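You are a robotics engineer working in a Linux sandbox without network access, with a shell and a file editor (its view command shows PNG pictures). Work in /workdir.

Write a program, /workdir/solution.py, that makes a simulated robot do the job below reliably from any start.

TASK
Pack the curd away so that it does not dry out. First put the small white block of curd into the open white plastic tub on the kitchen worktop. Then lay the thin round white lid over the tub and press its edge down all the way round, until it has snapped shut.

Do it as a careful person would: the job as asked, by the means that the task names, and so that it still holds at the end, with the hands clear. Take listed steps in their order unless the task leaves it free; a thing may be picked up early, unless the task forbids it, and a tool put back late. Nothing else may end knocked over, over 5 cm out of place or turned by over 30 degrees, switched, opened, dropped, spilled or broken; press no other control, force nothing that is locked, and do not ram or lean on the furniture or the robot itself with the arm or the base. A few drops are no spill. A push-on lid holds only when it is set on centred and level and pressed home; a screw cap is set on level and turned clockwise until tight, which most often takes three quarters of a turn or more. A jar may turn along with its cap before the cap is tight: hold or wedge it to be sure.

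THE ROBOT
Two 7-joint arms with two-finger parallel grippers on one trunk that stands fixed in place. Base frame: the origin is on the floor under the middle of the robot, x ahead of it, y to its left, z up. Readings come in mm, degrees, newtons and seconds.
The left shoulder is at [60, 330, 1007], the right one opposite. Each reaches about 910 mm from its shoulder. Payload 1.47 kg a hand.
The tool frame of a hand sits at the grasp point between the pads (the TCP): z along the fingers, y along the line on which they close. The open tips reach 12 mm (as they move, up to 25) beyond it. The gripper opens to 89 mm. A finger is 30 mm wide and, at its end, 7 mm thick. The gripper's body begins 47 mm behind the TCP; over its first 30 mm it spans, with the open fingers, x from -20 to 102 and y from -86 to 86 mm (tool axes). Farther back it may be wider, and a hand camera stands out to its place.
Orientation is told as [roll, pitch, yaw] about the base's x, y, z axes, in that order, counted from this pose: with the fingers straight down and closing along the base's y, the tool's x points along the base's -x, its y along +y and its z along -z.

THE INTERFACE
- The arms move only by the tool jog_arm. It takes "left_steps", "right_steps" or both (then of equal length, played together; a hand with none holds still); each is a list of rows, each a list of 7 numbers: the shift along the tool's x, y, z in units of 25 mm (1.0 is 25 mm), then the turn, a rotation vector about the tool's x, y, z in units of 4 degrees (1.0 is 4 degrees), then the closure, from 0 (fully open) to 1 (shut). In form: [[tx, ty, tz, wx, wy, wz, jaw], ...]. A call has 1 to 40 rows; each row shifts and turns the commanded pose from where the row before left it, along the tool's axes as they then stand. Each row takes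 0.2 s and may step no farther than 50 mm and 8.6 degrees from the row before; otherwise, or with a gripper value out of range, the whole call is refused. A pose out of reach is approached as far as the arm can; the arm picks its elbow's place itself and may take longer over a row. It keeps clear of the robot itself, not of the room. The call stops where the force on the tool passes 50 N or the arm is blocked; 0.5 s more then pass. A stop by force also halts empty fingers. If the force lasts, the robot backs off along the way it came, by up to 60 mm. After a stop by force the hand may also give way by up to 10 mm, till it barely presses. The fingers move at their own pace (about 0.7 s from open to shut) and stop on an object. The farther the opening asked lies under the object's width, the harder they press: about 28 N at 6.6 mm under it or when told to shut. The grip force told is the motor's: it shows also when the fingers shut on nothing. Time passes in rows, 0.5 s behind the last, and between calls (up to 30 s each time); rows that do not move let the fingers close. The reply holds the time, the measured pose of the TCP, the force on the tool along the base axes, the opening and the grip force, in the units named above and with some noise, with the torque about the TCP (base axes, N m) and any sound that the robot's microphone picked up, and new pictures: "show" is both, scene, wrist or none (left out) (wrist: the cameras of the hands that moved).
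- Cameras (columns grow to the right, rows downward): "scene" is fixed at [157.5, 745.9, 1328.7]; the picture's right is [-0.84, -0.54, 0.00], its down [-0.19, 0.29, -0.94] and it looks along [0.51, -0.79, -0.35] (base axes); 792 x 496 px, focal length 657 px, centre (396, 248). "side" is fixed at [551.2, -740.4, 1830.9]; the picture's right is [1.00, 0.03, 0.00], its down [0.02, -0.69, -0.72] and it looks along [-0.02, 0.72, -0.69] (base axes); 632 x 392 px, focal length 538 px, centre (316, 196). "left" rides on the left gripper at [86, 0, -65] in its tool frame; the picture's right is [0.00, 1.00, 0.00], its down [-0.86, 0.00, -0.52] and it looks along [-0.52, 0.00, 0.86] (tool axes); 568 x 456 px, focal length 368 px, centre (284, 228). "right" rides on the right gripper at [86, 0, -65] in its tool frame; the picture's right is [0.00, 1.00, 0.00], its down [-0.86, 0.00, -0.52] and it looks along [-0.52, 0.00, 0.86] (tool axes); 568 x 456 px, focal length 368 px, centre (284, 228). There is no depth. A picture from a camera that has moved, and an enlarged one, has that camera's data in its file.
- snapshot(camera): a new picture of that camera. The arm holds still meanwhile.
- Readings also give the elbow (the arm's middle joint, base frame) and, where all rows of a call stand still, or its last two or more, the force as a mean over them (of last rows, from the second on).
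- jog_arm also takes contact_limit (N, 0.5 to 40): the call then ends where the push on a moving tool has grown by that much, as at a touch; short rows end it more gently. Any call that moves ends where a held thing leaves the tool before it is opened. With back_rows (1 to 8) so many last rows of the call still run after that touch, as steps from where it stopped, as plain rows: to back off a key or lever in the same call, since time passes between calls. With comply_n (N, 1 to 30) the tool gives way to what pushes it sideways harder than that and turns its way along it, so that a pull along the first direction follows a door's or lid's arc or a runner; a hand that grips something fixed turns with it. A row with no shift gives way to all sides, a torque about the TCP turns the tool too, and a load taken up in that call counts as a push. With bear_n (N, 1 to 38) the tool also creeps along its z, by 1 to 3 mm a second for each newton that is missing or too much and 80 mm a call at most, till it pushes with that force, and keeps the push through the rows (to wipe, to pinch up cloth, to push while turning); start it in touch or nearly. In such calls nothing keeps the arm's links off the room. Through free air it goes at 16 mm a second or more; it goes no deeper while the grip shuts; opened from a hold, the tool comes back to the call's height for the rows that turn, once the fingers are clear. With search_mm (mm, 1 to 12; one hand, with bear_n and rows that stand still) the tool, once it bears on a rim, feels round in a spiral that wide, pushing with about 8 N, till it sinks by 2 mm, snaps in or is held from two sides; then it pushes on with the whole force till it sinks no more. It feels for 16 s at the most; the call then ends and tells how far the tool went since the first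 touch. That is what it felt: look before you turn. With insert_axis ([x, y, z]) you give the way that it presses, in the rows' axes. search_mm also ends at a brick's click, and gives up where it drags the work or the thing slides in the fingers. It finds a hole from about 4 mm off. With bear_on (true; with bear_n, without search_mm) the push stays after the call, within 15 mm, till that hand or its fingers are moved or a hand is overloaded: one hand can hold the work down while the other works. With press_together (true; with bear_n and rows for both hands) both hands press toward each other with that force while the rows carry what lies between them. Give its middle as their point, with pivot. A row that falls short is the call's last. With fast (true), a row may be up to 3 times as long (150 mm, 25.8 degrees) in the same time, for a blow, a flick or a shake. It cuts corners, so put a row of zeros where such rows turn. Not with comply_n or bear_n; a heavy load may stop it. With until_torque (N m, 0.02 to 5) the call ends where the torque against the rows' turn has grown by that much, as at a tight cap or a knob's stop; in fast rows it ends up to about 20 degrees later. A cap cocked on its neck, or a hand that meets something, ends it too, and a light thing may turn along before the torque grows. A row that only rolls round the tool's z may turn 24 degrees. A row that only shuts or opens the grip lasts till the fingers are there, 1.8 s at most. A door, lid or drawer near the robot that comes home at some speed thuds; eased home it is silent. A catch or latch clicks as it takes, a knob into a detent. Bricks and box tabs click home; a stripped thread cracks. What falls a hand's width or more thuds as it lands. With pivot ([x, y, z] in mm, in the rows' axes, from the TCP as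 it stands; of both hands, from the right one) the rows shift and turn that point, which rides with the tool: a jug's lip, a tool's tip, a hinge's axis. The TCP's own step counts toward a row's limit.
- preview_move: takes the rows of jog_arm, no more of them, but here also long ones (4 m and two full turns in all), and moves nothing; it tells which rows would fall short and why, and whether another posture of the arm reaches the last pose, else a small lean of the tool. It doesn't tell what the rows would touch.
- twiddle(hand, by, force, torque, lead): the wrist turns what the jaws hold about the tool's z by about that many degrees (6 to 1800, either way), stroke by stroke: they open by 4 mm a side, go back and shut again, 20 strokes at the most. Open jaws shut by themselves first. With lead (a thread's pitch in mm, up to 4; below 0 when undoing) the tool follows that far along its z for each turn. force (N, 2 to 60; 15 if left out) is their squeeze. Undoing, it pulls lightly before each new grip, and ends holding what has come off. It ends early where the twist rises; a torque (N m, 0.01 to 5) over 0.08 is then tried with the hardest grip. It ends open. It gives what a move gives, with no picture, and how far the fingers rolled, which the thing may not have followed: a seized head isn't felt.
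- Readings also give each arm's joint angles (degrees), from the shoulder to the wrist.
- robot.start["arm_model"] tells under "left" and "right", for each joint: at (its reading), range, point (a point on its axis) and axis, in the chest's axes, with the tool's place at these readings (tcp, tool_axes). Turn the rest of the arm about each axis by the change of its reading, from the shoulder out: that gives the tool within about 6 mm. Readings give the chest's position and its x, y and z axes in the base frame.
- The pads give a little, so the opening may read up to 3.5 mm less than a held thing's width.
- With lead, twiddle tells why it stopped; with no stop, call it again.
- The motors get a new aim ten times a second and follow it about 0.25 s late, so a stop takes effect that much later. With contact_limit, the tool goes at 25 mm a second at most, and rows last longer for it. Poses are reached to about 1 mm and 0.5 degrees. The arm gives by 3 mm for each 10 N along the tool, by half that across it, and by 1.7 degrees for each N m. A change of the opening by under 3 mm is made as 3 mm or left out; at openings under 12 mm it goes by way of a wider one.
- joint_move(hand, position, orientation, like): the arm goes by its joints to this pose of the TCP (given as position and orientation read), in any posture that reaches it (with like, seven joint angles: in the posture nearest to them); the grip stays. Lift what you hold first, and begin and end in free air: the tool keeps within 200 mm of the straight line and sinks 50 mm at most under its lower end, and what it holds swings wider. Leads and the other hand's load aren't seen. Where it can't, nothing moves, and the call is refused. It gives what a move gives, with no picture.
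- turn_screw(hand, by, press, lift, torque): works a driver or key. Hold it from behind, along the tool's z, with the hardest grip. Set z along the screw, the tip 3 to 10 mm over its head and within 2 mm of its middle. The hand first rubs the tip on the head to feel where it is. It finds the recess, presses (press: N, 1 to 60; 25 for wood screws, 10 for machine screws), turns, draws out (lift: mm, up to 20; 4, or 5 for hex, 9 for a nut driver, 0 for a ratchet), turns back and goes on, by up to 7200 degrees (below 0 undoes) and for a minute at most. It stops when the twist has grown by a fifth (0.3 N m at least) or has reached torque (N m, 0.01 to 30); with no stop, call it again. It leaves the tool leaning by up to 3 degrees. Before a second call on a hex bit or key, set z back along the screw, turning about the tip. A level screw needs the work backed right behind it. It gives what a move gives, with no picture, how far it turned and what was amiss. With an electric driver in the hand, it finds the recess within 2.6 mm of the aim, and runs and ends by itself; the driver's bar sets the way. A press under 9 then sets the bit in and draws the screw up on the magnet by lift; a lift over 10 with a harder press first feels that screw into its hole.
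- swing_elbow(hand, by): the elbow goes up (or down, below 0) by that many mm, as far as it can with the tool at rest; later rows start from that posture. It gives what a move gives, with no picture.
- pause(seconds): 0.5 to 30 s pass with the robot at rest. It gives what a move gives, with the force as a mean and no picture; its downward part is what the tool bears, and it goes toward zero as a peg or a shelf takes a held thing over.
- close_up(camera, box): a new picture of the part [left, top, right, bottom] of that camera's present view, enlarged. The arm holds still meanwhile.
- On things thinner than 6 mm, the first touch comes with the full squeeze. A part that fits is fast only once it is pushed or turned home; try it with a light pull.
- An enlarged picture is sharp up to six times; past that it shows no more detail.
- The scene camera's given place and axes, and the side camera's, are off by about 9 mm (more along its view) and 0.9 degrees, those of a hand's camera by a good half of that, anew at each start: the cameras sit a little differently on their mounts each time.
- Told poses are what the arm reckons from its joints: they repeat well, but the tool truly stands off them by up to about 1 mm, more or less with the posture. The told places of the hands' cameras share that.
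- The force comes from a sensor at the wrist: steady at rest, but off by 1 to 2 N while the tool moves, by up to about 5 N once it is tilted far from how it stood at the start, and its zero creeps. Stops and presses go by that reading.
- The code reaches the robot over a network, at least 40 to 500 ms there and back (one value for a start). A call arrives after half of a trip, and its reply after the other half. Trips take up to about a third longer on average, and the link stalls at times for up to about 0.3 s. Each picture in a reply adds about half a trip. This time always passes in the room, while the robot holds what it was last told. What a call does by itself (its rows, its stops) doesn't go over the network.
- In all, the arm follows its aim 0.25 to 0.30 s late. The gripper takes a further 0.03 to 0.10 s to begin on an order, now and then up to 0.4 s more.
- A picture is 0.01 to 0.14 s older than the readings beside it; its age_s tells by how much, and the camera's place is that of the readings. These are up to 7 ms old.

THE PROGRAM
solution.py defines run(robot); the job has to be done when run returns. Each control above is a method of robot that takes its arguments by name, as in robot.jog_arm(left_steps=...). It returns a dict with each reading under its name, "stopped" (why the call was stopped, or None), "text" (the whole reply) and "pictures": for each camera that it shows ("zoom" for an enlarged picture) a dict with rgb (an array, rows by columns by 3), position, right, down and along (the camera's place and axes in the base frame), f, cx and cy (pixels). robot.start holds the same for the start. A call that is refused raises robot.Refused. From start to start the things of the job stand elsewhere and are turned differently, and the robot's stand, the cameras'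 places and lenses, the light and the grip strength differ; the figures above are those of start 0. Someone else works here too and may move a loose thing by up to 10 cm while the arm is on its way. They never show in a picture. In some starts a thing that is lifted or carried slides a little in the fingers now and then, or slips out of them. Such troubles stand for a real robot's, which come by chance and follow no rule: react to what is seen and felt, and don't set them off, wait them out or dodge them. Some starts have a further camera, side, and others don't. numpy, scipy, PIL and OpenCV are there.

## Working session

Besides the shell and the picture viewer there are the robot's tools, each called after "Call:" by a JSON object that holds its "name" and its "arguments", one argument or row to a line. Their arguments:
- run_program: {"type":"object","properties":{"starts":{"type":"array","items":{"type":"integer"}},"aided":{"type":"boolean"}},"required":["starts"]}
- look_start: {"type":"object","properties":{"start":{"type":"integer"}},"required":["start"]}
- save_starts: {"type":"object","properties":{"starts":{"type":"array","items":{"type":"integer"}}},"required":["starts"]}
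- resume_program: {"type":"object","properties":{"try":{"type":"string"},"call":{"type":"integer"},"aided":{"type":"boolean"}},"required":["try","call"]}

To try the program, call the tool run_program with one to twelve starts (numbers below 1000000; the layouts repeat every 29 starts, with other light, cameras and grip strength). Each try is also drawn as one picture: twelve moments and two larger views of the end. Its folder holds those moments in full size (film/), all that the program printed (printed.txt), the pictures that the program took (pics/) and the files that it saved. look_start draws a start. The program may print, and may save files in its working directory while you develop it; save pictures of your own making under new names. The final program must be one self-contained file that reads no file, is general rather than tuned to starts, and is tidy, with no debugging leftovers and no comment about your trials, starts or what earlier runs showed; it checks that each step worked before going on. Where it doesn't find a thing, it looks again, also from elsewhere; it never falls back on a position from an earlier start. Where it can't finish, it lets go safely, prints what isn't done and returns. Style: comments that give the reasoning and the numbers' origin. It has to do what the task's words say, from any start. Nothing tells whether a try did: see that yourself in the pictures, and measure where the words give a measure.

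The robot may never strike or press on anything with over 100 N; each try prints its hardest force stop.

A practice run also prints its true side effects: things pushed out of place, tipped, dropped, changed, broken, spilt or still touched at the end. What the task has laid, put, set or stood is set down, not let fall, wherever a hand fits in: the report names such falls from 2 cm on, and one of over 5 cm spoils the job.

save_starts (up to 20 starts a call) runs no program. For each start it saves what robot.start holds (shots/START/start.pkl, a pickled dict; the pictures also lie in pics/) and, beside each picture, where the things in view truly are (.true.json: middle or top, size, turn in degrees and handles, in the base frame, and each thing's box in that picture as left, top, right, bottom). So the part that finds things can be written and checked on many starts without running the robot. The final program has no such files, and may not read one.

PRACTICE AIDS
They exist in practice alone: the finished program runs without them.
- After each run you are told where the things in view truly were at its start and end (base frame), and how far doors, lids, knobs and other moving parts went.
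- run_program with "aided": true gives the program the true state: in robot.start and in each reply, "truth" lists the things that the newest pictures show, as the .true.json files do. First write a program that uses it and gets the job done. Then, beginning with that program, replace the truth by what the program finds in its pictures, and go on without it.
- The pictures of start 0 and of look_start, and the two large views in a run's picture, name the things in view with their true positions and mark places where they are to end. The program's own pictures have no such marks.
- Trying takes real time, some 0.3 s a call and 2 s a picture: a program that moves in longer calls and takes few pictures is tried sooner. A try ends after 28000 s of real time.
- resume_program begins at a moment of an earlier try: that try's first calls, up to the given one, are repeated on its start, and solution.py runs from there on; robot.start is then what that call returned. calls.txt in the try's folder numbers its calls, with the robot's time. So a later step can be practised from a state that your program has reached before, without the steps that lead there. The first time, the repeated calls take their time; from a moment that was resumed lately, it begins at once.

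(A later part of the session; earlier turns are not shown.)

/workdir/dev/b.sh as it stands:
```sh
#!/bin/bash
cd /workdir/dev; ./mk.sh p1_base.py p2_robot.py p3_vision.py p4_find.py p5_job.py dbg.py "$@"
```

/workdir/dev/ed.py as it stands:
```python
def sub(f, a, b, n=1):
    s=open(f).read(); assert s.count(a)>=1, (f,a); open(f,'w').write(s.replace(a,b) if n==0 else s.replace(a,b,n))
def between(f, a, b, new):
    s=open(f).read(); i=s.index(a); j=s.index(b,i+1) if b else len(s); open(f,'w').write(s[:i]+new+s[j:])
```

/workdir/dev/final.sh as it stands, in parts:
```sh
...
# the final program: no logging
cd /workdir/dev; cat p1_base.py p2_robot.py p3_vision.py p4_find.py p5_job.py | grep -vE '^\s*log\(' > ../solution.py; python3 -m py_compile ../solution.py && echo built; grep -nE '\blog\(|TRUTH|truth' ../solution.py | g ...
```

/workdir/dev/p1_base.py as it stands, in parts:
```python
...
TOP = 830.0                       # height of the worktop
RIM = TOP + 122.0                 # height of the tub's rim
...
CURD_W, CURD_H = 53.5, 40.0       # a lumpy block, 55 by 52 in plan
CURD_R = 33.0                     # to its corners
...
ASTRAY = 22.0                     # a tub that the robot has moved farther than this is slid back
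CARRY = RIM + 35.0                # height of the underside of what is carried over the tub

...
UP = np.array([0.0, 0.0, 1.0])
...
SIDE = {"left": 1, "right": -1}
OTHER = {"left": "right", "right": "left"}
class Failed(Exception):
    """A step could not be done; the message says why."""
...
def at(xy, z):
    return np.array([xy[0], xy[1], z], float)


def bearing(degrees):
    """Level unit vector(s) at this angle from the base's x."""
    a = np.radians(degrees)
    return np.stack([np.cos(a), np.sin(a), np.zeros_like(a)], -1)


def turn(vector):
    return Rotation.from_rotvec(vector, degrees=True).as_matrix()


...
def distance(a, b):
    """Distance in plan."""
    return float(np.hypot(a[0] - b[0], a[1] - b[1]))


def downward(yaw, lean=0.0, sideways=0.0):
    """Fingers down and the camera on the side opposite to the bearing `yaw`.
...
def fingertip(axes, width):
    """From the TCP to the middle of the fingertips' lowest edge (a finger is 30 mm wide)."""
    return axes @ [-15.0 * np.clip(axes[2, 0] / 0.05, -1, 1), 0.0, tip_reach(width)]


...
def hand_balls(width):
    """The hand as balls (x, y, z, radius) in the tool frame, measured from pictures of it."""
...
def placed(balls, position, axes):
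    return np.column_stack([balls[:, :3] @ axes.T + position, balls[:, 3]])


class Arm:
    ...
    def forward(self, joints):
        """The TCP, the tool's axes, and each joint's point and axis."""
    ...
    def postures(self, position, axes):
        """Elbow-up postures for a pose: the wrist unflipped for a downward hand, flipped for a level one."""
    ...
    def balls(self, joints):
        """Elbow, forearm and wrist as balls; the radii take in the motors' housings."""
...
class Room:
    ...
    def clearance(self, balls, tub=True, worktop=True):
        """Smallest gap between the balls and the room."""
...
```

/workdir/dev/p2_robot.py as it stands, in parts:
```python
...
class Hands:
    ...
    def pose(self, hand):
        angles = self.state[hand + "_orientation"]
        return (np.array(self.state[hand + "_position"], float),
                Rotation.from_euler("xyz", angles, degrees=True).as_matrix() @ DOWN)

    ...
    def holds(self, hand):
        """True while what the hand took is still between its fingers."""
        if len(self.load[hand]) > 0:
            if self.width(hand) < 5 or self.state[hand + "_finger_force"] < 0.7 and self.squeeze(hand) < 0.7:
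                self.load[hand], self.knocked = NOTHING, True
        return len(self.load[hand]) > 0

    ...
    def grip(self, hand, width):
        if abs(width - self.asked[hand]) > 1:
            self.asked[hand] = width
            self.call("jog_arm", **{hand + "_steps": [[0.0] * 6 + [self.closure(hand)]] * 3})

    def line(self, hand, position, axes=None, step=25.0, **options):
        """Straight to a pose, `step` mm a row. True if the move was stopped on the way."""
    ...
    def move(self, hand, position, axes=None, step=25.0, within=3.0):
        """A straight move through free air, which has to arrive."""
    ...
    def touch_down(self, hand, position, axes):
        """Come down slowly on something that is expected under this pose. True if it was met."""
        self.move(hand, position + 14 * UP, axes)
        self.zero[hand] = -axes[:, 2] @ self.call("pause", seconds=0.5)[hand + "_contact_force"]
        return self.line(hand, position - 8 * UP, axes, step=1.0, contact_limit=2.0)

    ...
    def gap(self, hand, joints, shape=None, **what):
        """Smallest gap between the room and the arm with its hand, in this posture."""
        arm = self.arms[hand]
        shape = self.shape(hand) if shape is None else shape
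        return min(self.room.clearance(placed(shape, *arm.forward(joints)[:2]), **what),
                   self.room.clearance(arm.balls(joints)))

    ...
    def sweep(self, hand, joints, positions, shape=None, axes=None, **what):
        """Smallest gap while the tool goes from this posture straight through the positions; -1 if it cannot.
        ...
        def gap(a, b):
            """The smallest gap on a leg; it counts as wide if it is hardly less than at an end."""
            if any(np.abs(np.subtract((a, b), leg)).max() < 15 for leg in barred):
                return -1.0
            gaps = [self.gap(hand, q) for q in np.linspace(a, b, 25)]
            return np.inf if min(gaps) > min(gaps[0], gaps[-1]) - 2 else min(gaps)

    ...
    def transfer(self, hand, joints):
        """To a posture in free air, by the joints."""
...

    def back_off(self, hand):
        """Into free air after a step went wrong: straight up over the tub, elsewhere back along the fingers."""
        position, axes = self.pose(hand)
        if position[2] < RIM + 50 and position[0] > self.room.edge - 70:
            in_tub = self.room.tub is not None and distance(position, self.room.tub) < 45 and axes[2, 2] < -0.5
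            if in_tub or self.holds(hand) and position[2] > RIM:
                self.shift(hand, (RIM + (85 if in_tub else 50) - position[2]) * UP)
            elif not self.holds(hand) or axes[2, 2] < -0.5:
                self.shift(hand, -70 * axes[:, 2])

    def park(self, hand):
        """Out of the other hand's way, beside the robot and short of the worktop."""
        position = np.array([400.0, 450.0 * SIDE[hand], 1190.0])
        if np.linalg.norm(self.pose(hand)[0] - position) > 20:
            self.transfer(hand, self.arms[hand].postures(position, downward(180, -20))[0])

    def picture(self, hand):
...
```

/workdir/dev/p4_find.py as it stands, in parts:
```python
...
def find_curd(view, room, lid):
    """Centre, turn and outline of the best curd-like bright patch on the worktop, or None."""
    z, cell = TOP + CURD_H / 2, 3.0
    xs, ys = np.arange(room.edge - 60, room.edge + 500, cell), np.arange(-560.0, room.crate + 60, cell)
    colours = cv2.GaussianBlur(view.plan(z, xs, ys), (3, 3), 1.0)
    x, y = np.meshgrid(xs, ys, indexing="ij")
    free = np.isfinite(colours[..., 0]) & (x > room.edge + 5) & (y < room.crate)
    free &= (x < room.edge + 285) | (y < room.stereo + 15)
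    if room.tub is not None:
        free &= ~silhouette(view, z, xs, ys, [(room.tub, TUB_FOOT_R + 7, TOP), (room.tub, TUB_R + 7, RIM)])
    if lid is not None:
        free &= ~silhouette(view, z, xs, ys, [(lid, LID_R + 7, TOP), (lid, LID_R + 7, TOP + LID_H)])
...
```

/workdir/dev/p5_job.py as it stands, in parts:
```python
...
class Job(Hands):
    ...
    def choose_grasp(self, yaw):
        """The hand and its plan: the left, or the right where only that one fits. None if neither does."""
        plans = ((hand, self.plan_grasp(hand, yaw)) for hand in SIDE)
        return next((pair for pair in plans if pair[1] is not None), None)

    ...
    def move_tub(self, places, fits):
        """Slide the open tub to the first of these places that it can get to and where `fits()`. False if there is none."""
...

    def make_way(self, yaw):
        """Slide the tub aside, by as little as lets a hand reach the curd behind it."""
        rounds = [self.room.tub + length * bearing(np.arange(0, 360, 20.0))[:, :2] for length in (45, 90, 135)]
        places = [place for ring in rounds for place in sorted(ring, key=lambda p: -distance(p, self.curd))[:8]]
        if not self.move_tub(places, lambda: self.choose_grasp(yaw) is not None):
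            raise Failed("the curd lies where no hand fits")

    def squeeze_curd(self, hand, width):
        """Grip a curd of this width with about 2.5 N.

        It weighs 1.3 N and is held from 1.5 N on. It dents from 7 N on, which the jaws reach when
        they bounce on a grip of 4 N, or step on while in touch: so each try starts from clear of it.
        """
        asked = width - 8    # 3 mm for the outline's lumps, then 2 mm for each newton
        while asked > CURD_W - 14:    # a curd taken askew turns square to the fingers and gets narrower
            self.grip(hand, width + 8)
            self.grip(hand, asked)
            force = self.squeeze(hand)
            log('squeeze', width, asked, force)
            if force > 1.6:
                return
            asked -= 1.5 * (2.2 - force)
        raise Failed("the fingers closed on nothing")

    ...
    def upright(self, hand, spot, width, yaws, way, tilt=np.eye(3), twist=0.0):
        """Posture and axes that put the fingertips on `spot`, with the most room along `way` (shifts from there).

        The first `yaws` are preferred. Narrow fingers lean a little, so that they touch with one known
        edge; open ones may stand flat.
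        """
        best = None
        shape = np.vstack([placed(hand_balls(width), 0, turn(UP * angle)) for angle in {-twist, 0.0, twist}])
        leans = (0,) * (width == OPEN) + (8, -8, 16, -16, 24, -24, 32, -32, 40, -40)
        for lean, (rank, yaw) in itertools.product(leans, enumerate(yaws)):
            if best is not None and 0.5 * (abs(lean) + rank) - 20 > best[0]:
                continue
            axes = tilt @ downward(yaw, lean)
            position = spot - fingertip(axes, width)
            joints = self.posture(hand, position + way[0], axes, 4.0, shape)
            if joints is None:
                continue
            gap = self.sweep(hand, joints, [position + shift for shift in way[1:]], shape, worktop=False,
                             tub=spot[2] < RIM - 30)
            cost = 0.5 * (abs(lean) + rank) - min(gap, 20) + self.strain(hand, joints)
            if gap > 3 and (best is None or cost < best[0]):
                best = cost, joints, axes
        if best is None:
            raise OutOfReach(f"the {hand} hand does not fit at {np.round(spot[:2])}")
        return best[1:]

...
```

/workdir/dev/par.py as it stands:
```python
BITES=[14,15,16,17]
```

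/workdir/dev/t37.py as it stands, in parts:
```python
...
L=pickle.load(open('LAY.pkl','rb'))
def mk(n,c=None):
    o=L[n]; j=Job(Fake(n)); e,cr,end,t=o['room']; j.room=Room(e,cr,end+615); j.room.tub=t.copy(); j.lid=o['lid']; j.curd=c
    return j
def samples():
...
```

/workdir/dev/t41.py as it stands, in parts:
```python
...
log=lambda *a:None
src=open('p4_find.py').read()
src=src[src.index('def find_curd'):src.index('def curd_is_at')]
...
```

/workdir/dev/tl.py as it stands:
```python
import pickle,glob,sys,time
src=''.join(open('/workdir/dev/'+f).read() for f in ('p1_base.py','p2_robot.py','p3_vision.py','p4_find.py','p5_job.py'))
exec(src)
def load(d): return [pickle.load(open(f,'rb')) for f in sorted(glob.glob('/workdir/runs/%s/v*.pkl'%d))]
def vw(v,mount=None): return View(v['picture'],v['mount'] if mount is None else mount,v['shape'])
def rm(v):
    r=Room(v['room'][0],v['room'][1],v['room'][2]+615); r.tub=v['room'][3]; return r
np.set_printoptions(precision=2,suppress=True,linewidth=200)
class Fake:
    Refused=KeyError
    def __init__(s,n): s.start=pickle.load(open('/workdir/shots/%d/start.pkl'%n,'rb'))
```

View /tmp/a.png

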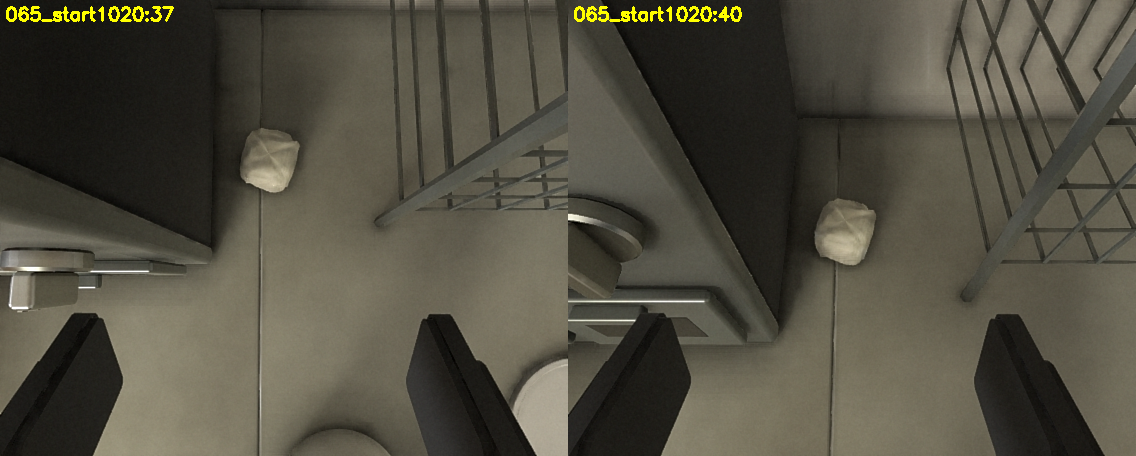

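```bash
cd /workdir/dev; grep -hoE 'ock [0-9.,-]+ t[0-9]+' ../runs/0[3-6]*_start*/log.txt | awk '{split($2,a,","); if (a[3]<862 && a[3]>800) print $3, int(a[3])}' | sort | uniq -c | sort -k1nr | head -12
cat > /tmp/x.py <<'E'
from ed import *
between('p5_job.py','    def make_way(self, yaw):','    def squeeze_curd','''    def rake_curd(self):
        """Draw the curd forward with shut, leaning fingers behind its far edge. False if they do not fit there."""
        spot, pull = at(self.curd + [CURD_R + 12, 0], TOP + CURD_H - 10), np.array([-80.0, 0, 0])
        way = [[-50, 0, 45], 25 * UP, 0 * UP, pull, pull + 45 * UP]
        for sideways, hand in itertools.product((0, 15, -15), SIDE):
            with contextlib.suppress(OutOfReach):
                joints, axes = self.upright(hand, spot, 0.0, (180, 0, 195, 15, 165, 345, 210, 30), way,
                                            turn([sideways, -24, 0]))
                self.park(OTHER[hand])
                self.grip(hand, 0.0)
                self.transfer(hand, joints)
                for shift in way[1:-1]:
                    if self.line(hand, spot + shift - fingertip(axes, 0.0), axes, step=4.0, contact_limit=3.0):
                        break
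                self.shift(hand, [-20, 0, 45])
                return True
        return False

    def make_way(self, yaw):
        """Slide the tub aside, by as little as lets a hand reach the curd behind it; else rake the curd out of its nook."""
        rounds = [self.room.tub + length * bearing(np.arange(0, 360, 20.0))[:, :2] for length in (45, 90, 135)]
        places = [place for ring in rounds for place in sorted(ring, key=lambda p: -distance(p, self.curd))[:8]]
        if not self.move_tub(places, lambda: self.choose_grasp(yaw) is not None) and not self.rake_curd():
            raise Failed("the curd lies where no hand fits")

''')
sub('p5_job.py','''shape, worktop=False,
                             tub=spot[2] < RIM - 30)''','''shape,
                             worktop=spot[2] > TOP + 20, tub=spot[2] < RIM - 30)''')
sub('p4_find.py','np.arange(room.edge - 60, room.edge + 500, cell)','np.arange(room.edge - 60, room.edge + 460, cell)')
E
PYTHONPATH=. python3 /tmp/x.py; cat > t43.py <<'E'
from t37 import *
S=samples(); cases=[S[i] for i in (80,82,214,222)]+[(5,np.array([888,91.]),73),(5,np.array([915,85.]),20),(15,np.array([890,110.]),20),(9,np.array([860,62.]),20)]
for n,c,yaw in cases:
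    j=mk(n,c); got=[]
    j.park=lambda h:None; j.grip=lambda *a:None; j.line=lambda *a,**k:False; j.shift=lambda *a,**k:None
    j.transfer=lambda h,q:got.append((h,j.arms[h].forward(q)[1][:,2].round(2),j.arms[h].forward(q)[1][:,0].round(2)))
    t=time.time(); r=j.rake_curd(); e,cr,end,tub=L[n]['room']
    print(n,c.round(),'x-e %.0f y-stereo %.0f'%(c[0]-e,c[1]-cr+240),r,got,'%.0fs'%(time.time()-t))
E
python3 t43.py
```

```text
  10519 t0 854
   4541 t0 850
    248 t87 859
    213 t176 853
    144 t92 861
     44 t1 854
     42 t1 855
     35 t176 849
     25 t1 850
      4 t1 849
      3 t86 860
      2 t1 848
5 [875.  73.] x-e 351 y-stereo -71 False [] 2s
5 [889.  80.] x-e 365 y-stereo -64 False [] 2s
15 [875. 114.] x-e 350 y-stereo -46 False [] 1s
15 [867.  74.] x-e 342 y-stereo -86 False [] 2s
5 [888.  91.] x-e 364 y-stereo -53 False [] 1s
5 [915.  85.] x-e 391 y-stereo -59 False [] 1s
15 [890. 110.] x-e 365 y-stereo -50 False [] 1s
9 [860.  62.] x-e 335 y-stereo -30 False [] 0s
```

```bash
cd /workdir/dev; cat > t44.py <<'E'
from t37 import *
S=samples(); cases=[S[i] for i in (80,214)]+[(5,np.array([888,91.]),73),(9,np.array([860,62.]),20)]
for n,c,yaw in cases:
  j=mk(n,c); print(n,c.round(),j.room.tub.round(),j.room.edge,j.room.stereo,j.room.end+502)
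  for off,z in (((45,0),30),((30,0),36),((40,-20),30),((12,0),40)):
    res=[]
    for h in (0,15,30,45,330,345,180,195,210,225,150,165):
      for l in range(32,73,8):
        for s in (-20,-10,0,10,20):
            axes=downward(h,l if np.cos(np.radians(h))>0 else -l,s); shape=hand_balls(0.)
            pos=at(c+off,TOP+z)-fingertip(axes,0.)
            g=j.room.clearance(placed(shape,pos,axes))
            if g>2: res.append((g,h,l,s,pos,axes))
    ok=[]; reach=0
    for g,h,l,s,pos,axes in res:
        for hand in SIDE:
            for q in j.arms[hand].postures(pos,axes):
                gg=j.room.clearance(j.arms[hand].balls(q)); reach+=1
                if gg>2: ok.append((round(min(g,gg)),hand[0],h,l,s,round(q[3])))
    print('  ',off,z,'hand',len(res),'reach',reach,'ok',len(ok),sorted(ok)[::-1][:4])
E
python3 t44.py
```

```text
5 [875.  73.] [578.  32.] 524.25 144.0 -14.5
   (45, 0) 30 hand 75 reach 24 ok 1 [(4, 'l', 165, 56, -10, 41)]
   (30, 0) 36 hand 85 reach 48 ok 12 [(10, 'l', 0, 48, 0, 31), (9, 'l', 345, 48, 10, 37), (9, 'l', 180, 48, 0, 31), (9, 'l', 165, 48, -10, 39)]
   (40, -20) 30 hand 74 reach 29 ok 1 [(3, 'l', 165, 72, 0, 29)]
   (12, 0) 40 hand 88 reach 58 ok 20 [(15, 'l', 30, 40, -20, 37), (13, 'l', 165, 40, -10, 31), (12, 'l', 150, 40, -20, 46), (11, 'l', 15, 48, -10, 47)]
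15 [875. 114.] [637.  80.] 524.75 160.0 -10.0
   (45, 0) 30 hand 37 reach 1 ok 0 []
   (30, 0) 36 hand 51 reach 5 ok 0 []
   (40, -20) 30 hand 68 reach 9 ok 0 []
   (12, 0) 40 hand 53 reach 15 ok 5 [(6, 'l', 45, 48, -20, 31), (6, 'l', 30, 48, -10, 40), (2, 'l', 345, 40, 20, 43), (2, 'l', 165, 40, -20, 45)]
5 [888.  91.] [578.  32.] 524.25 144.0 -14.5
   (45, 0) 30 hand 49 reach 4 ok 0 []
   (30, 0) 36 hand 57 reach 10 ok 1 [(3, 'l', 0, 56, 10, 35)]
   (40, -20) 30 hand 72 reach 16 ok 2 [(3, 'l', 165, 64, -20, 39), (2, 'l', 180, 64, 10, 40)]
   (12, 0) 40 hand 66 reach 26 ok 6 [(5, 'l', 180, 48, -10, 34), (5, 'l', 165, 48, -20, 47), (5, 'l', 0, 48, 10, 34), (4, 'l', 30, 48, -20, 40)]
9 [860.  62.] [606.  74.] 525.25 92.0 37.5
   (45, 0) 30 hand 0 reach 0 ok 0 []
   (30, 0) 36 hand 0 reach 0 ok 0 []
   (40, -20) 30 hand 0 reach 0 ok 0 []
   (12, 0) 40 hand 0 reach 0 ok 0 []
```

```bash
cd /workdir/dev; cat > /tmp/x.py <<'E'
from ed import *
between('p5_job.py','    def rake_curd(self):','    def make_way(self, yaw)','''    def drag_curd(self):
        """Draw the curd forward under shut, leaning fingers, which need less room. False if they do not fit either."""
        spot, pull = at(self.curd + [10, 0], TOP + CURD_H), np.array([-80.0, 0, 0])
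        way = [pull + 30 * UP, 14 * UP, 0 * UP, pull]
        for sideways, hand in itertools.product((0, -12, 12), SIDE):
            with contextlib.suppress(OutOfReach):
                joints, axes = self.upright(hand, spot, 0.0, (180, 165, 0, 15, 345, 150, 30, 45), way,
                                            turn([sideways, -24, 0]))
                self.park(OTHER[hand])
                self.grip(hand, 0.0)
                self.transfer(hand, joints)
                if self.touch_down(hand, spot - fingertip(axes, 0.0), axes):
                    self.shift(hand, pull, step=4.0, contact_limit=4.0)
                self.shift(hand, [-20, 0, 30])
                return True
        return False

''')
sub('p5_job.py','rake_curd()','drag_curd()')
sub('p5_job.py','else rake the curd out of its nook','else drag the curd out')
E
PYTHONPATH=. python3 /tmp/x.py; sed -i 's/rake_curd/drag_curd/; s/j.park=/j.touch_down=lambda *a:True; j.park=/' t43.py; python3 t43.py; cat rs.py
```

```text
5 [875.  73.] x-e 351 y-stereo -71 True [('left', array([ 0.63, -0.07, -0.77]), array([ 0.74, -0.25,  0.63]))] 1s
5 [889.  80.] x-e 365 y-stereo -64 True [('left', array([ 0.73,  0.11, -0.67]), array([-0.64, -0.24, -0.73]))] 1s
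15 [875. 114.] x-e 350 y-stereo -46 False [] 0s
15 [867.  74.] x-e 342 y-stereo -86 False [] 1s
5 [888.  91.] x-e 364 y-stereo -53 True [('left', array([ 0.74,  0.17, -0.65]), array([ 0.67, -0.12,  0.73]))] 2s
5 [915.  85.] x-e 391 y-stereo -59 False [] 2s
15 [890. 110.] x-e 365 y-stereo -50 False [] 1s
9 [860.  62.] x-e 335 y-stereo -30 False [] 0s
# rs.py RUN CALL 'code using j' : build a solution that restores what the job knew at that call
import sys,glob,pickle,os,numpy as np
run,call,code=sys.argv[1],int(sys.argv[2]),sys.argv[3]
vs=[pickle.load(open(f,'rb')) for f in sorted(glob.glob('/workdir/runs/%s/v*.pkl'%run)) if int(os.path.basename(f)[1:-4])<=call]
v=vs[-1]; mounts={x['hand']:list(map(float,x['mount'])) for x in vs}
L=lambda a:'None' if a is None else 'np.array(%r)'%[float(t) for t in a]
s='''def run(robot):
    j=Job(robot); j.room=Room(%r,%r,%r); j.room.tub=%s; j.lid=%s; j.curd=%s
    j.mount={h:np.array(m) for h,m in %r.items()}
    j.asked={h:j.width(h) for h in SIDE}
    def finish():
        try: j.until_done(j.close_tub,18); print('DONE')
        except Failed as e: print('NOT DONE',e)
        j.stand_clear()
%s
'''%(v['room'][0],v['room'][1],v['room'][2]+615,L(v['room'][3]),L(v['lid']),L(v['curd']),mounts,'\n'.join('    '+l for l in code.split('\n')))
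open('par.py','w').write(s); os.system('./b.sh par.py')
```

```bash
cd /workdir/dev; python3 rs.py 065_start1020 40 'j.until_done(j.pack_curd,8); print("PACKED")'
```

```text
(no output)
```

Call:
{"name": "resume_program", "arguments": {
  "try": "065_start1020",
  "call": 40,
  "aided": true
}}

```text
start 1020: the program crashed; ended at 254 s after 89 calls; force stops 0; side effects: none; picture: runs/066_start1020/film.png
truly, at the start (base frame, mm): curd block middle [820.0, 85.0, 850.0], turned -23.0 degrees; cream tub middle [575.0, 26.0, 891.0], turned 180.0 degrees; honey jar lid middle [610.0, 504.0, 936.0], turned -120.0 degrees; honey jar middle [610.0, 504.0, 883.0], turned -120.0 degrees; low crate middle [635.0, 594.0, 915.0], turned -90.0 degrees
truly, at the end (base frame, mm): curd block middle [837.0, 94.0, 850.0], turned -16.0 degrees; cream tub middle [546.0, 21.0, 891.0], turned 177.0 degrees; far cassette flap middle [781.0, 219.0, 911.0], turned to -0.0 degrees (shut 0.0, open 38.0); stereo tuning knob middle [777.0, 189.0, 1020.0], turned to 0.0 degrees (shut 0.0, open 270.0); middle kitchen drawer middle [707.0, 110.0, 725.0], slid to 0.0 (shut 0.0, open 343.0); stereo volume knob middle [777.0, 284.0, 1020.0], turned to 0.0 degrees (shut 0.0, open 240.0); near cassette flap middle [781.0, 349.0, 911.0], turned to -0.0 degrees (shut 0.0, open 38.0); stereo middle [919.0, 284.0, 998.0], turned -90.0 degrees; stereo power knob middle [777.0, 379.0, 1020.0], turned to 0.0 degrees (shut 0.0, open 70.0); cream tub cap middle [630.0, -200.0, 835.0], turned 180.0 degrees; glue bottle middle [880.0, 334.0, 1215.0], turned 180.0 degrees
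truly, parts that move: stereo tuning knob turns from 0 (shut) to 270 (open) degrees: 0 at the start, 0 to 0 on the way, 0 at the end; far kitchen drawer slides from 0 (shut) to 343 (open) mm: 0 at the start, 0 to 0 on the way, 0 at the end; stereo volume knob turns from 0 (shut) to 240 (open) degrees: 0 at the start, 0 to 0 on the way, 0 at the end; stereo power knob turns from 0 (shut) to 70 (open) degrees: 0 at the start, 0 to 0 on the way, 0 at the end; far cassette flap turns from 0 (shut) to 38 (open) degrees: -0 at the start, -0 to -0 on the way, -0 at the end; near cassette flap turns from 0 (shut) to 38 (open) degrees: -0 at the start, -0 to -0 on the way, -0 at the end; middle kitchen drawer slides from 0 (shut) to 343 (open) mm: 0 at the start, 0 to 0 on the way, 0 at the end
Trying again: no free way for the left arm.
Traceback (most recent call last):
  File "solution.py", line 1643, in run
    j.until_done(j.pack_curd,8); print("PACKED")
    ~~~~~~~~~~~~^^^^^^^^^^^^^^^
  File "solution.py", line 1564, in until_done
    raise Failed(trouble)
<run_path>.Failed: no free way for the left arm
```

```bash
cd /workdir/dev; grep -vE 'look>' ../runs/066_start1020/log.txt | cut -c1-210 | head -70
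```

```text
     q 29.5,-7.3,0.9,110.1,0.1,46.2,-0.2 dq 1.0
relief 0.012574635446071625 False [0. 0.]
     q 27.2,24.9,-5.9,79.4,-17.9,40.5,32.4 dq 1.7
     q 28.1,20.2,-5.1,74.9,-17.2,49.7,30.6 dq 0.2
     q 41.6,20.0,-25.6,100.9,-88.7,11.3,104.5 dq 1.3
8 make_way>drag_curd>grip l t69 p 721.2,90.0,1040.7 o 0.4,63.4,-179.7 F -1.5,2.3,0.1 w 0.0 ff 22.0  | ock 888.0,91.0,850.0 t0 y-17.0 | tub 575.0,26.0,891.0 t0 y180.0 | cap 630.0,-200.0,835.0 t0 y180.0
9 make_way>drag_curd>transfer l t73 p 807.0,90.9,925.9 o -19.1,-51.5,43.0 F -1.5,1.9,0.3 w 0.0 ff 22.6  | ock 888.0,91.0,850.0 t0 y-17.0 | tub 575.0,26.0,891.0 t0 y180.0 | cap 630.0,-200.0,835.0 t0 y180.0
     q 31.9,46.3,-13.4,74.5,-57.3,30.9,-76.9 dq 0.8
10 touch_down>move>line l t74 p 886.4,91.7,909.4 o -19.0,-51.4,43.0 F -1.3,2.0,-0.1 w 0.0 ff 22.6  | ock 888.0,91.0,850.0 t0 y-17.0 | tub 575.0,26.0,891.0 t0 y180.0 | cap 630.0,-200.0,835.0 t0 y180.0
12 drag_curd>touch_down>line l t79 p 887.1,91.1,895.8 o -19.1,-51.5,43.0 F -1.2,1.6,0.7 w 0.0 ff 22.8 STOP | ock 888.0,91.0,850.0 t0 y-17.0 | tub 575.0,26.0,891.0 t0 y180.0 | cap 630.0,-200.0,835.0 t0 y180.0
13 drag_curd>shift>line l t84 p 806.9,90.9,897.0 o -19.1,-51.5,43.0 F -1.5,1.7,0.5 w 0.0 ff 22.4  | ock 885.0,91.0,850.0 t0 y-17.0 | tub 575.0,26.0,891.0 t0 y180.0 | cap 630.0,-200.0,835.0 t0 y180.0
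14 drag_curd>shift>line l t86 p 786.6,90.9,927.4 o -19.1,-51.5,43.0 F -1.5,2.0,0.3 w 0.0 ff 22.7  | ock 885.0,91.0,850.0 t0 y-17.0 | tub 575.0,26.0,891.0 t0 y180.0 | cap 630.0,-200.0,835.0 t0 y180.0
     q 30.5,-10.4,1.6,102.0,-0.7,57.0,1.9 dq 0.6
     q 29.7,-7.4,0.8,110.3,0.1,45.8,0.0 dq 0.8
relief 0.011057968251407146 False [0. 0.]
     q 40.0,19.9,-23.9,100.9,-88.4,11.5,103.5 dq 3.0
21 make_way>drag_curd>grip l t98 p 722.5,91.1,1040.6 o 0.1,63.2,180.0 F -1.7,2.4,0.3 w 0.0 ff 23.0  | ock 885.0,91.0,850.0 t0 y-17.0 | tub 575.0,26.0,891.0 t0 y180.0 | cap 630.0,-200.0,835.0 t0 y180.0
22 make_way>drag_curd>transfer l t102 p 803.6,91.9,925.7 o -19.4,-51.6,43.2 F -1.3,1.9,0.6 w 0.0 ff 22.6  | ock 885.0,91.0,850.0 t0 y-17.0 | tub 575.0,26.0,891.0 t0 y180.0 | cap 630.0,-200.0,835.0 t0 y180.0
     q 31.1,45.4,-12.0,75.8,-59.8,31.2,-75.2 dq 2.6
23 touch_down>move>line l t104 p 884.4,92.9,909.5 o -18.8,-51.3,42.7 F -1.0,1.8,0.5 w 0.0 ff 23.5  | ock 885.0,91.0,850.0 t0 y-17.0 | tub 575.0,26.0,891.0 t0 y180.0 | cap 630.0,-200.0,835.0 t0 y180.0
25 drag_curd>touch_down>line l t109 p 884.6,92.2,895.3 o -18.8,-51.4,42.7 F -1.2,1.6,0.9 w 0.0 ff 22.7 STOP | ock 885.0,91.0,849.0 t0 y-17.0 | tub 575.0,26.0,891.0 t0 y180.0 | cap 630.0,-200.0,835.0 t0 y180.0
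26 drag_curd>shift>line l t114 p 806.3,93.0,896.0 o -18.8,-51.4,42.7 F -1.3,1.6,0.0 w 0.0 ff 22.6  | ock 875.0,92.0,850.0 t0 y-17.0 | tub 575.0,26.0,891.0 t0 y180.0 | cap 630.0,-200.0,835.0 t0 y180.0
27 drag_curd>shift>line l t115 p 785.8,92.7,925.8 o -18.8,-51.4,42.7 F -1.6,1.6,0.4 w 0.0 ff 22.2  | ock 875.0,92.0,850.0 t0 y-17.0 | tub 575.0,26.0,891.0 t0 y180.0 | cap 630.0,-200.0,835.0 t0 y180.0
     q 35.0,-10.2,-2.4,101.6,-2.0,57.4,2.6 dq 4.0
     q 34.1,-7.2,-3.4,110.1,-0.4,46.0,0.3 dq 3.6
relief 0.011404781602323055 False [0. 0.]
     q 33.5,22.0,-16.5,95.7,-46.5,15.4,61.2 dq 1.3
34 make_way>drag_curd>grip l t127 p 748.1,92.4,1062.0 o 0.3,55.4,-179.7 F -1.7,2.0,0.2 w 0.0 ff 22.9  | ock 875.0,92.0,850.0 t0 y-17.0 | tub 575.0,26.0,891.0 t0 y180.0 | cap 630.0,-200.0,835.0 t0 y180.0
35 make_way>drag_curd>transfer l t130 p 797.9,93.7,927.2 o -16.4,-43.8,39.4 F -1.5,1.5,0.4 w 0.0 ff 23.3  | ock 875.0,92.0,850.0 t0 y-17.0 | tub 575.0,26.0,891.0 t0 y180.0 | cap 630.0,-200.0,835.0 t0 y180.0
     q 28.3,43.8,-9.2,76.0,-45.1,31.0,-90.1 dq 2.1
36 touch_down>move>line l t132 p 877.8,95.2,911.4 o -16.5,-43.7,39.5 F -1.4,1.1,0.5 w 0.0 ff 22.6  | ock 875.0,92.0,850.0 t0 y-17.0 | tub 575.0,26.0,891.0 t0 y180.0 | cap 630.0,-200.0,835.0 t0 y180.0
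38 drag_curd>touch_down>line l t137 p 877.7,95.1,896.5 o -16.1,-44.1,39.2 F -1.2,1.6,0.8 w 0.0 ff 22.6 STOP | ock 875.0,92.0,849.0 t0 y-17.0 | tub 575.0,26.0,891.0 t0 y180.0 | cap 630.0,-200.0,835.0 t0 y180.0
39 drag_curd>shift>line l t142 p 798.3,95.1,897.6 o -16.1,-44.2,39.2 F -1.2,1.2,0.4 w 0.0 ff 22.6  | ock 865.0,92.0,850.0 t0 y-16.0 | tub 575.0,26.0,891.0 t0 y180.0 | cap 630.0,-200.0,835.0 t0 y180.0
40 drag_curd>shift>line l t144 p 777.7,95.6,927.0 o -16.1,-44.1,39.2 F -1.3,1.4,0.2 w 0.0 ff 23.2  | ock 865.0,92.0,850.0 t0 y-16.0 | tub 575.0,26.0,891.0 t0 y180.0 | cap 630.0,-200.0,835.0 t0 y180.0
FAILED no free way for the left arm
41 back_off>shift>line l t145 p 729.3,80.8,976.2 o -16.4,-44.3,39.3 F -1.3,1.6,0.3 w 0.0 ff 22.7  | ock 865.0,92.0,850.0 t0 y-16.0 | tub 546.0,21.0,891.0 t0 y177.0 | cap 630.0,-200.0,835.0 t0 y180.0
     q 36.3,-7.4,-5.5,110.3,-0.8,45.8,0.4 dq 5.8
relief 0.011599884368479252 False [0. 0.]
     q 35.2,20.4,-18.1,98.0,-48.5,14.8,63.2 dq 1.7
47 make_way>drag_curd>grip l t158 p 737.9,92.6,1061.9 o -0.1,55.1,179.9 F -1.6,2.1,0.3 w 0.0 ff 22.5  | ock 865.0,92.0,850.0 t0 y-16.0 | tub 546.0,21.0,891.0 t0 y177.0 | cap 630.0,-200.0,835.0 t0 y180.0
48 make_way>drag_curd>transfer l t161 p 784.1,91.9,925.9 o -24.8,-46.7,61.1 F -1.0,1.7,0.3 w 0.0 ff 22.6  | ock 865.0,92.0,850.0 t0 y-16.0 | tub 546.0,21.0,891.0 t0 y177.0 | cap 630.0,-200.0,835.0 t0 y180.0
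     q 32.7,45.4,-9.6,73.4,-54.8,43.2,-66.4 dq 1.8
49 touch_down>move>line l t163 p 864.2,93.3,909.6 o -24.8,-46.6,61.1 F -0.9,2.0,0.9 w 0.0 ff 22.9  | ock 865.0,92.0,850.0 t0 y-16.0 | tub 546.0,21.0,891.0 t0 y177.0 | cap 630.0,-200.0,835.0 t0 y180.0
51 drag_curd>touch_down>line l t168 p 865.2,93.4,896.3 o -24.8,-46.7,60.7 F -1.5,1.5,0.8 w 0.0 ff 22.7 STOP | ock 865.0,92.0,850.0 t0 y-16.0 | tub 546.0,21.0,891.0 t0 y177.0 | cap 630.0,-200.0,835.0 t0 y180.0
52 drag_curd>shift>line l t172 p 784.0,93.9,897.9 o -24.9,-46.7,60.7 F -1.2,1.5,0.1 w 0.0 ff 22.6  | ock 855.0,93.0,850.0 t0 y-16.0 | tub 546.0,21.0,891.0 t0 y177.0 | cap 630.0,-200.0,835.0 t0 y180.0
53 drag_curd>shift>line l t174 p 763.8,93.5,927.5 o -24.9,-46.7,60.7 F -1.3,1.8,0.5 w 0.0 ff 22.8  | ock 855.0,93.0,850.0 t0 y-16.0 | tub 546.0,21.0,891.0 t0 y177.0 | cap 630.0,-200.0,835.0 t0 y180.0
     q 31.3,-11.7,1.1,114.5,0.2,46.0,-0.2 dq 1.1
relief 0.012573890388011932 False [0. 0.]
     q 35.6,18.6,-18.0,100.2,-51.6,14.8,66.1 dq 1.6
59 make_way>drag_curd>grip l t185 p 728.1,92.1,1061.8 o 0.1,55.1,-180.0 F -1.5,1.8,0.2 w 0.0 ff 20.5  | ock 855.0,93.0,850.0 t0 y-16.0 | tub 546.0,21.0,891.0 t0 y177.0 | cap 630.0,-200.0,835.0 t0 y180.0
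60 make_way>drag_curd>transfer l t188 p 774.0,93.5,925.8 o -24.5,-46.8,61.0 F -1.0,1.7,0.5 w 0.0 ff 20.5  | ock 855.0,93.0,850.0 t0 y-16.0 | tub 546.0,21.0,891.0 t0 y177.0 | cap 630.0,-200.0,835.0 t0 y180.0
     q 33.0,43.4,-9.1,76.5,-56.4,43.4,-64.8 dq 2.5
61 touch_down>move>line l t190 p 854.7,93.3,910.9 o -25.1,-46.5,61.3 F -1.2,1.3,0.7 w 0.0 ff 20.4  | ock 855.0,93.0,850.0 t0 y-16.0 | tub 546.0,21.0,891.0 t0 y177.0 | cap 630.0,-200.0,835.0 t0 y180.0
63 drag_curd>touch_down>line l t195 p 854.3,92.6,896.1 o -24.9,-46.9,61.1 F -1.0,1.6,0.8 w 0.0 ff 20.5 STOP | ock 856.0,93.0,850.0 t0 y-16.0 | tub 546.0,21.0,891.0 t0 y177.0 | cap 630.0,-200.0,835.0 t0 y180.0
64 drag_curd>shift>line l t200 p 773.5,94.2,897.5 o -24.9,-47.0,61.1 F -1.1,1.4,0.5 w 0.0 ff 20.4  | ock 849.0,94.0,850.0 t0 y-16.0 | tub 546.0,21.0,891.0 t0 y177.0 | cap 630.0,-200.0,835.0 t0 y180.0
65 drag_curd>shift>line l t201 p 753.3,94.2,926.9 o -24.9,-47.0,61.1 F -1.1,1.5,0.6 w 0.0 ff 20.4  | ock 849.0,94.0,850.0 t0 y-16.0 | tub 546.0,21.0,891.0 t0 y177.0 | cap 630.0,-200.0,835.0 t0 y180.0
     q 33.0,-11.7,-0.4,114.6,-0.6,45.9,0.7 dq 0.7
relief 0.012190418317914009 False [0. 0.]
     q 28.2,22.0,-8.6,89.7,-28.5,26.6,42.2 dq 0.7
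71 make_way>drag_curd>grip l t212 p 748.4,93.4,1079.1 o -0.1,47.2,179.8 F -1.7,1.3,0.3 w 0.0 ff 22.8  | ock 849.0,94.0,850.0 t0 y-16.0 | tub 546.0,21.0,891.0 t0 y177.0 | cap 630.0,-200.0,835.0 t0 y180.0
72 make_way>drag_curd>transfer l t215 p 767.9,94.0,926.1 o -25.0,-46.7,61.2 F -1.2,1.7,0.3 w 0.0 ff 22.8  | ock 849.0,94.0,850.0 t0 y-16.0 | tub 546.0,21.0,891.0 t0 y177.0 | cap 630.0,-200.0,835.0 t0 y180.0
     q 33.7,41.9,-9.8,78.9,-57.0,42.3,-63.5 dq 1.8
73 touch_down>move>line l t216 p 848.8,93.9,909.4 o -24.9,-46.6,61.1 F -1.2,1.3,0.5 w 0.0 ff 22.9  | ock 849.0,94.0,850.0 t0 y-16.0 | tub 546.0,21.0,891.0 t0 y177.0 | cap 630.0,-200.0,835.0 t0 y180.0
75 drag_curd>touch_down>line l t221 p 848.7,93.5,896.5 o -25.0,-46.7,61.1 F -1.5,1.6,0.7 w 0.0 ff 22.4 STOP | ock 849.0,94.0,850.0 t0 y-16.0 | tub 546.0,21.0,891.0 t0 y177.0 | cap 630.0,-200.0,835.0 t0 y180.0
76 drag_curd>shift>line l t226 p 768.1,94.4,898.3 o -24.4,-46.6,60.7 F -1.2,1.6,0.3 w 0.0 ff 22.4  | ock 845.0,94.0,850.0 t0 y-16.0 | tub 546.0,21.0,891.0 t0 y177.0 | cap 630.0,-200.0,835.0 t0 y180.0
77 drag_curd>shift>line l t227 p 747.7,94.3,927.9 o -24.4,-46.6,60.7 F -1.3,1.4,0.3 w 0.0 ff 23.1  | ock 845.0,94.0,850.0 t0 y-16.0 | tub 546.0,21.0,891.0 t0 y177.0 | cap 630.0,-200.0,835.0 t0 y180.0
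     q 33.3,-11.8,-0.7,114.8,-0.7,45.5,0.6 dq 0.9
relief 0.010992375202476978 False [0. 0.]
     q 28.3,20.9,-8.4,91.1,-29.3,26.5,42.8 dq 0.8
83 make_way>drag_curd>grip l t238 p 742.9,93.9,1079.4 o -0.2,47.1,179.7 F -1.4,1.3,0.3 w 0.0 ff 22.7  | ock 845.0,94.0,850.0 t0 y-16.0 | tub 546.0,21.0,891.0 t0 y177.0 | cap 630.0,-200.0,835.0 t0 y180.0
```

```bash
cd /workdir/dev; cat > /tmp/x.py <<'E'
from ed import *
between('p5_job.py','    def drag_curd(self):','    def squeeze_curd','''    def plan_drag(self):
        """Hand, posture, axes and spot for shut, leaning fingers as far over the curd as they get; None if they don't fit."""
        for beyond, sideways, hand in itertools.product((40, 25, 10), (0, -12, 12), SIDE):
            spot = at(self.curd + [beyond, 0], TOP + CURD_H + 2 - beyond / 4)    # its edges are rounded
            with contextlib.suppress(OutOfReach):
                return hand, *self.upright(hand, spot, 0.0, (180, 165, 0, 15, 345, 150, 30, 45),
                                           [DRAG + 30 * UP, 14 * UP, 0 * UP, DRAG], turn([sideways, -24, 0])), spot
        return None

    def make_way(self, yaw):
        """Where no grasp fits: slide the tub aside by as little as makes room, or drag the curd out of its nook."""
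        rounds = [self.room.tub + length * bearing(np.arange(0, 360, 20.0))[:, :2] for length in (45, 90, 135)]
        places = [place for ring in rounds for place in sorted(ring, key=lambda p: -distance(p, self.curd))[:8]]
        if self.move_tub(places, lambda: self.choose_grasp(yaw) is not None):
            return
        plan = self.plan_drag()
        if plan is not None:
            hand, joints, axes, spot = plan
            self.park(OTHER[hand])
            self.grip(hand, 0.0)
            self.transfer(hand, joints)
            self.touch_down(hand, spot - fingertip(axes, 0.0), axes)
            self.shift(hand, DRAG, step=4.0, contact_limit=4.0)
            self.move(hand, spot - fingertip(axes, 0.0) + DRAG + 30 * UP, axes)
        elif not self.move_tub(places, lambda: self.plan_drag() is not None):
            raise Failed("the curd lies where no hand fits")

''')
sub('p1_base.py','''CARRY = RIM + 35.0 ''','''DRAG = np.array([-80.0, 0, 0])    # a curd that lies in a nook is drawn this far toward the robot
CARRY = RIM + 35.0 ''')
between('p2_robot.py','    def back_off(self, hand):','    def park','''    def back_off(self, hand):
        """Into free air after a step went wrong: straight up over the tub, elsewhere back along the fingers."""
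        position, axes = self.pose(hand)
        if position[2] < RIM + 50 and position[0] > self.room.edge - 70:
            in_tub = self.room.tub is not None and distance(position, self.room.tub) < 45 and axes[2, 2] < -0.5
            if in_tub or self.holds(hand) and position[2] > RIM:
                self.shift(hand, (RIM + (85 if in_tub else 50) - position[2]) * UP)
            elif not self.holds(hand) or axes[2, 2] < -0.5:
                joints = self.joints(hand)
                least = min(self.gap(hand, joints, worktop=False) - 2, 3)
                for way in (-70 * axes[:, 2], 35 * (UP - axes[:, 2]), 70 * UP):    # the first that is free
                    if self.sweep(hand, joints, [position + way], worktop=False) > least:
                        self.shift(hand, way)
                        break

''')
E
PYTHONPATH=. python3 /tmp/x.py; cat > t43.py <<'E'
from t37 import *
S=samples(); cases=[S[i] for i in (80,82,214,222)]+[(5,np.array([888,91.]),73),(5,np.array([915,85.]),20),(15,np.array([890,110.]),20),(9,np.array([860,62.]),20)]
for n,c,yaw in cases:
    j=mk(n,c); got=[]
    j.park=lambda h:None; j.grip=lambda *a:None; j.move=j.touch_down=lambda *a,**k:False; j.shift=lambda *a,**k:None
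    j.slide_tub=lambda by:got.append(('tub',by.round()))
    j.transfer=lambda h,q:got.append((h,j.plan_drag()[3][0]-c[0]))
    t=time.time()
    try: j.make_way(yaw)
    except Failed: pass
    e,cr,end,tub=L[n]['room']
    print(n,c.round(),'x-e %.0f y-stereo %.0f'%(c[0]-e,c[1]-cr+240),got,'%.0fs'%(time.time()-t))
E
python3 t43.py;  python3 rs.py 065_start1020 40 'j.until_done(j.pack_curd,8); print("PACKED")'
```

```text
5 [875.  73.] x-e 351 y-stereo -71 [('left', np.float64(40.0))] 3s
5 [889.  80.] x-e 365 y-stereo -64 [('left', np.float64(25.0))] 5s
15 [875. 114.] x-e 350 y-stereo -46 [('tub', array([-45., -78.]))] 46s
15 [867.  74.] x-e 342 y-stereo -86 [('tub', array([-45.,   0.]))] 42s
5 [888.  91.] x-e 364 y-stereo -53 [('left', np.float64(10.0))] 10s
5 [915.  85.] x-e 391 y-stereo -59 [] 5s
15 [890. 110.] x-e 365 y-stereo -50 [('tub', array([-45.,   0.]))] 28s
9 [860.  62.] x-e 335 y-stereo -30 [] 24s
```

Call:
{"name": "resume_program", "arguments": {
  "try": "065_start1020",
  "call": 40,
  "aided": true
}}

```text
start 1020: the program ran to its end; ended at 157 s after 59 calls; force stops 0; side effects: none; picture: runs/067_start1020/film.png
truly, at the start (base frame, mm): curd block middle [820.0, 85.0, 850.0], turned -23.0 degrees; cream tub middle [575.0, 26.0, 891.0], turned 180.0 degrees; honey jar lid middle [610.0, 504.0, 936.0], turned -120.0 degrees; honey jar middle [610.0, 504.0, 883.0], turned -120.0 degrees; low crate middle [635.0, 594.0, 915.0], turned -90.0 degrees
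truly, at the end (base frame, mm): curd block middle [554.0, 22.0, 854.0], turned -32.0 degrees; cheese tub top [575.0, 26.0, 834.0], turned 180.0 degrees; cream tub middle [575.0, 26.0, 891.0], turned 180.0 degrees; stereo tuning knob middle [777.0, 189.0, 1020.0], turned to 0.0 degrees (shut 0.0, open 270.0); stereo volume knob middle [777.0, 284.0, 1020.0], turned to 0.0 degrees (shut 0.0, open 240.0); far cassette flap middle [781.0, 219.0, 911.0], turned to -0.0 degrees (shut 0.0, open 38.0); cream tub cap middle [630.0, -200.0, 835.0], turned 180.0 degrees; stereo power knob middle [777.0, 379.0, 1020.0], turned to 0.0 degrees (shut 0.0, open 70.0); middle kitchen drawer middle [707.0, 110.0, 725.0], slid to 0.0 (shut 0.0, open 343.0); near cassette flap middle [781.0, 349.0, 911.0], turned to -0.0 degrees (shut 0.0, open 38.0)
truly, parts that move: stereo tuning knob turns from 0 (shut) to 270 (open) degrees: 0 at the start, 0 to 0 on the way, 0 at the end; far cassette flap turns from 0 (shut) to 38 (open) degrees: -0 at the start, -0 to -0 on the way, -0 at the end; stereo volume knob turns from 0 (shut) to 240 (open) degrees: 0 at the start, 0 to 0 on the way, 0 at the end; stereo power knob turns from 0 (shut) to 70 (open) degrees: 0 at the start, 0 to 0 on the way, 0 at the end; near cassette flap turns from 0 (shut) to 38 (open) degrees: -0 at the start, -0 to -0 on the way, -0 at the end; middle kitchen drawer slides from 0 (shut) to 343 (open) mm: 0 at the start, 0 to 0 on the way, 0 at the end; far kitchen drawer slides from 0 (shut) to 343 (open) mm: 0 at the start, 0 to 0 on the way, 0 at the end
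Trying again: the curd is no longer where it was.
PACKED
```

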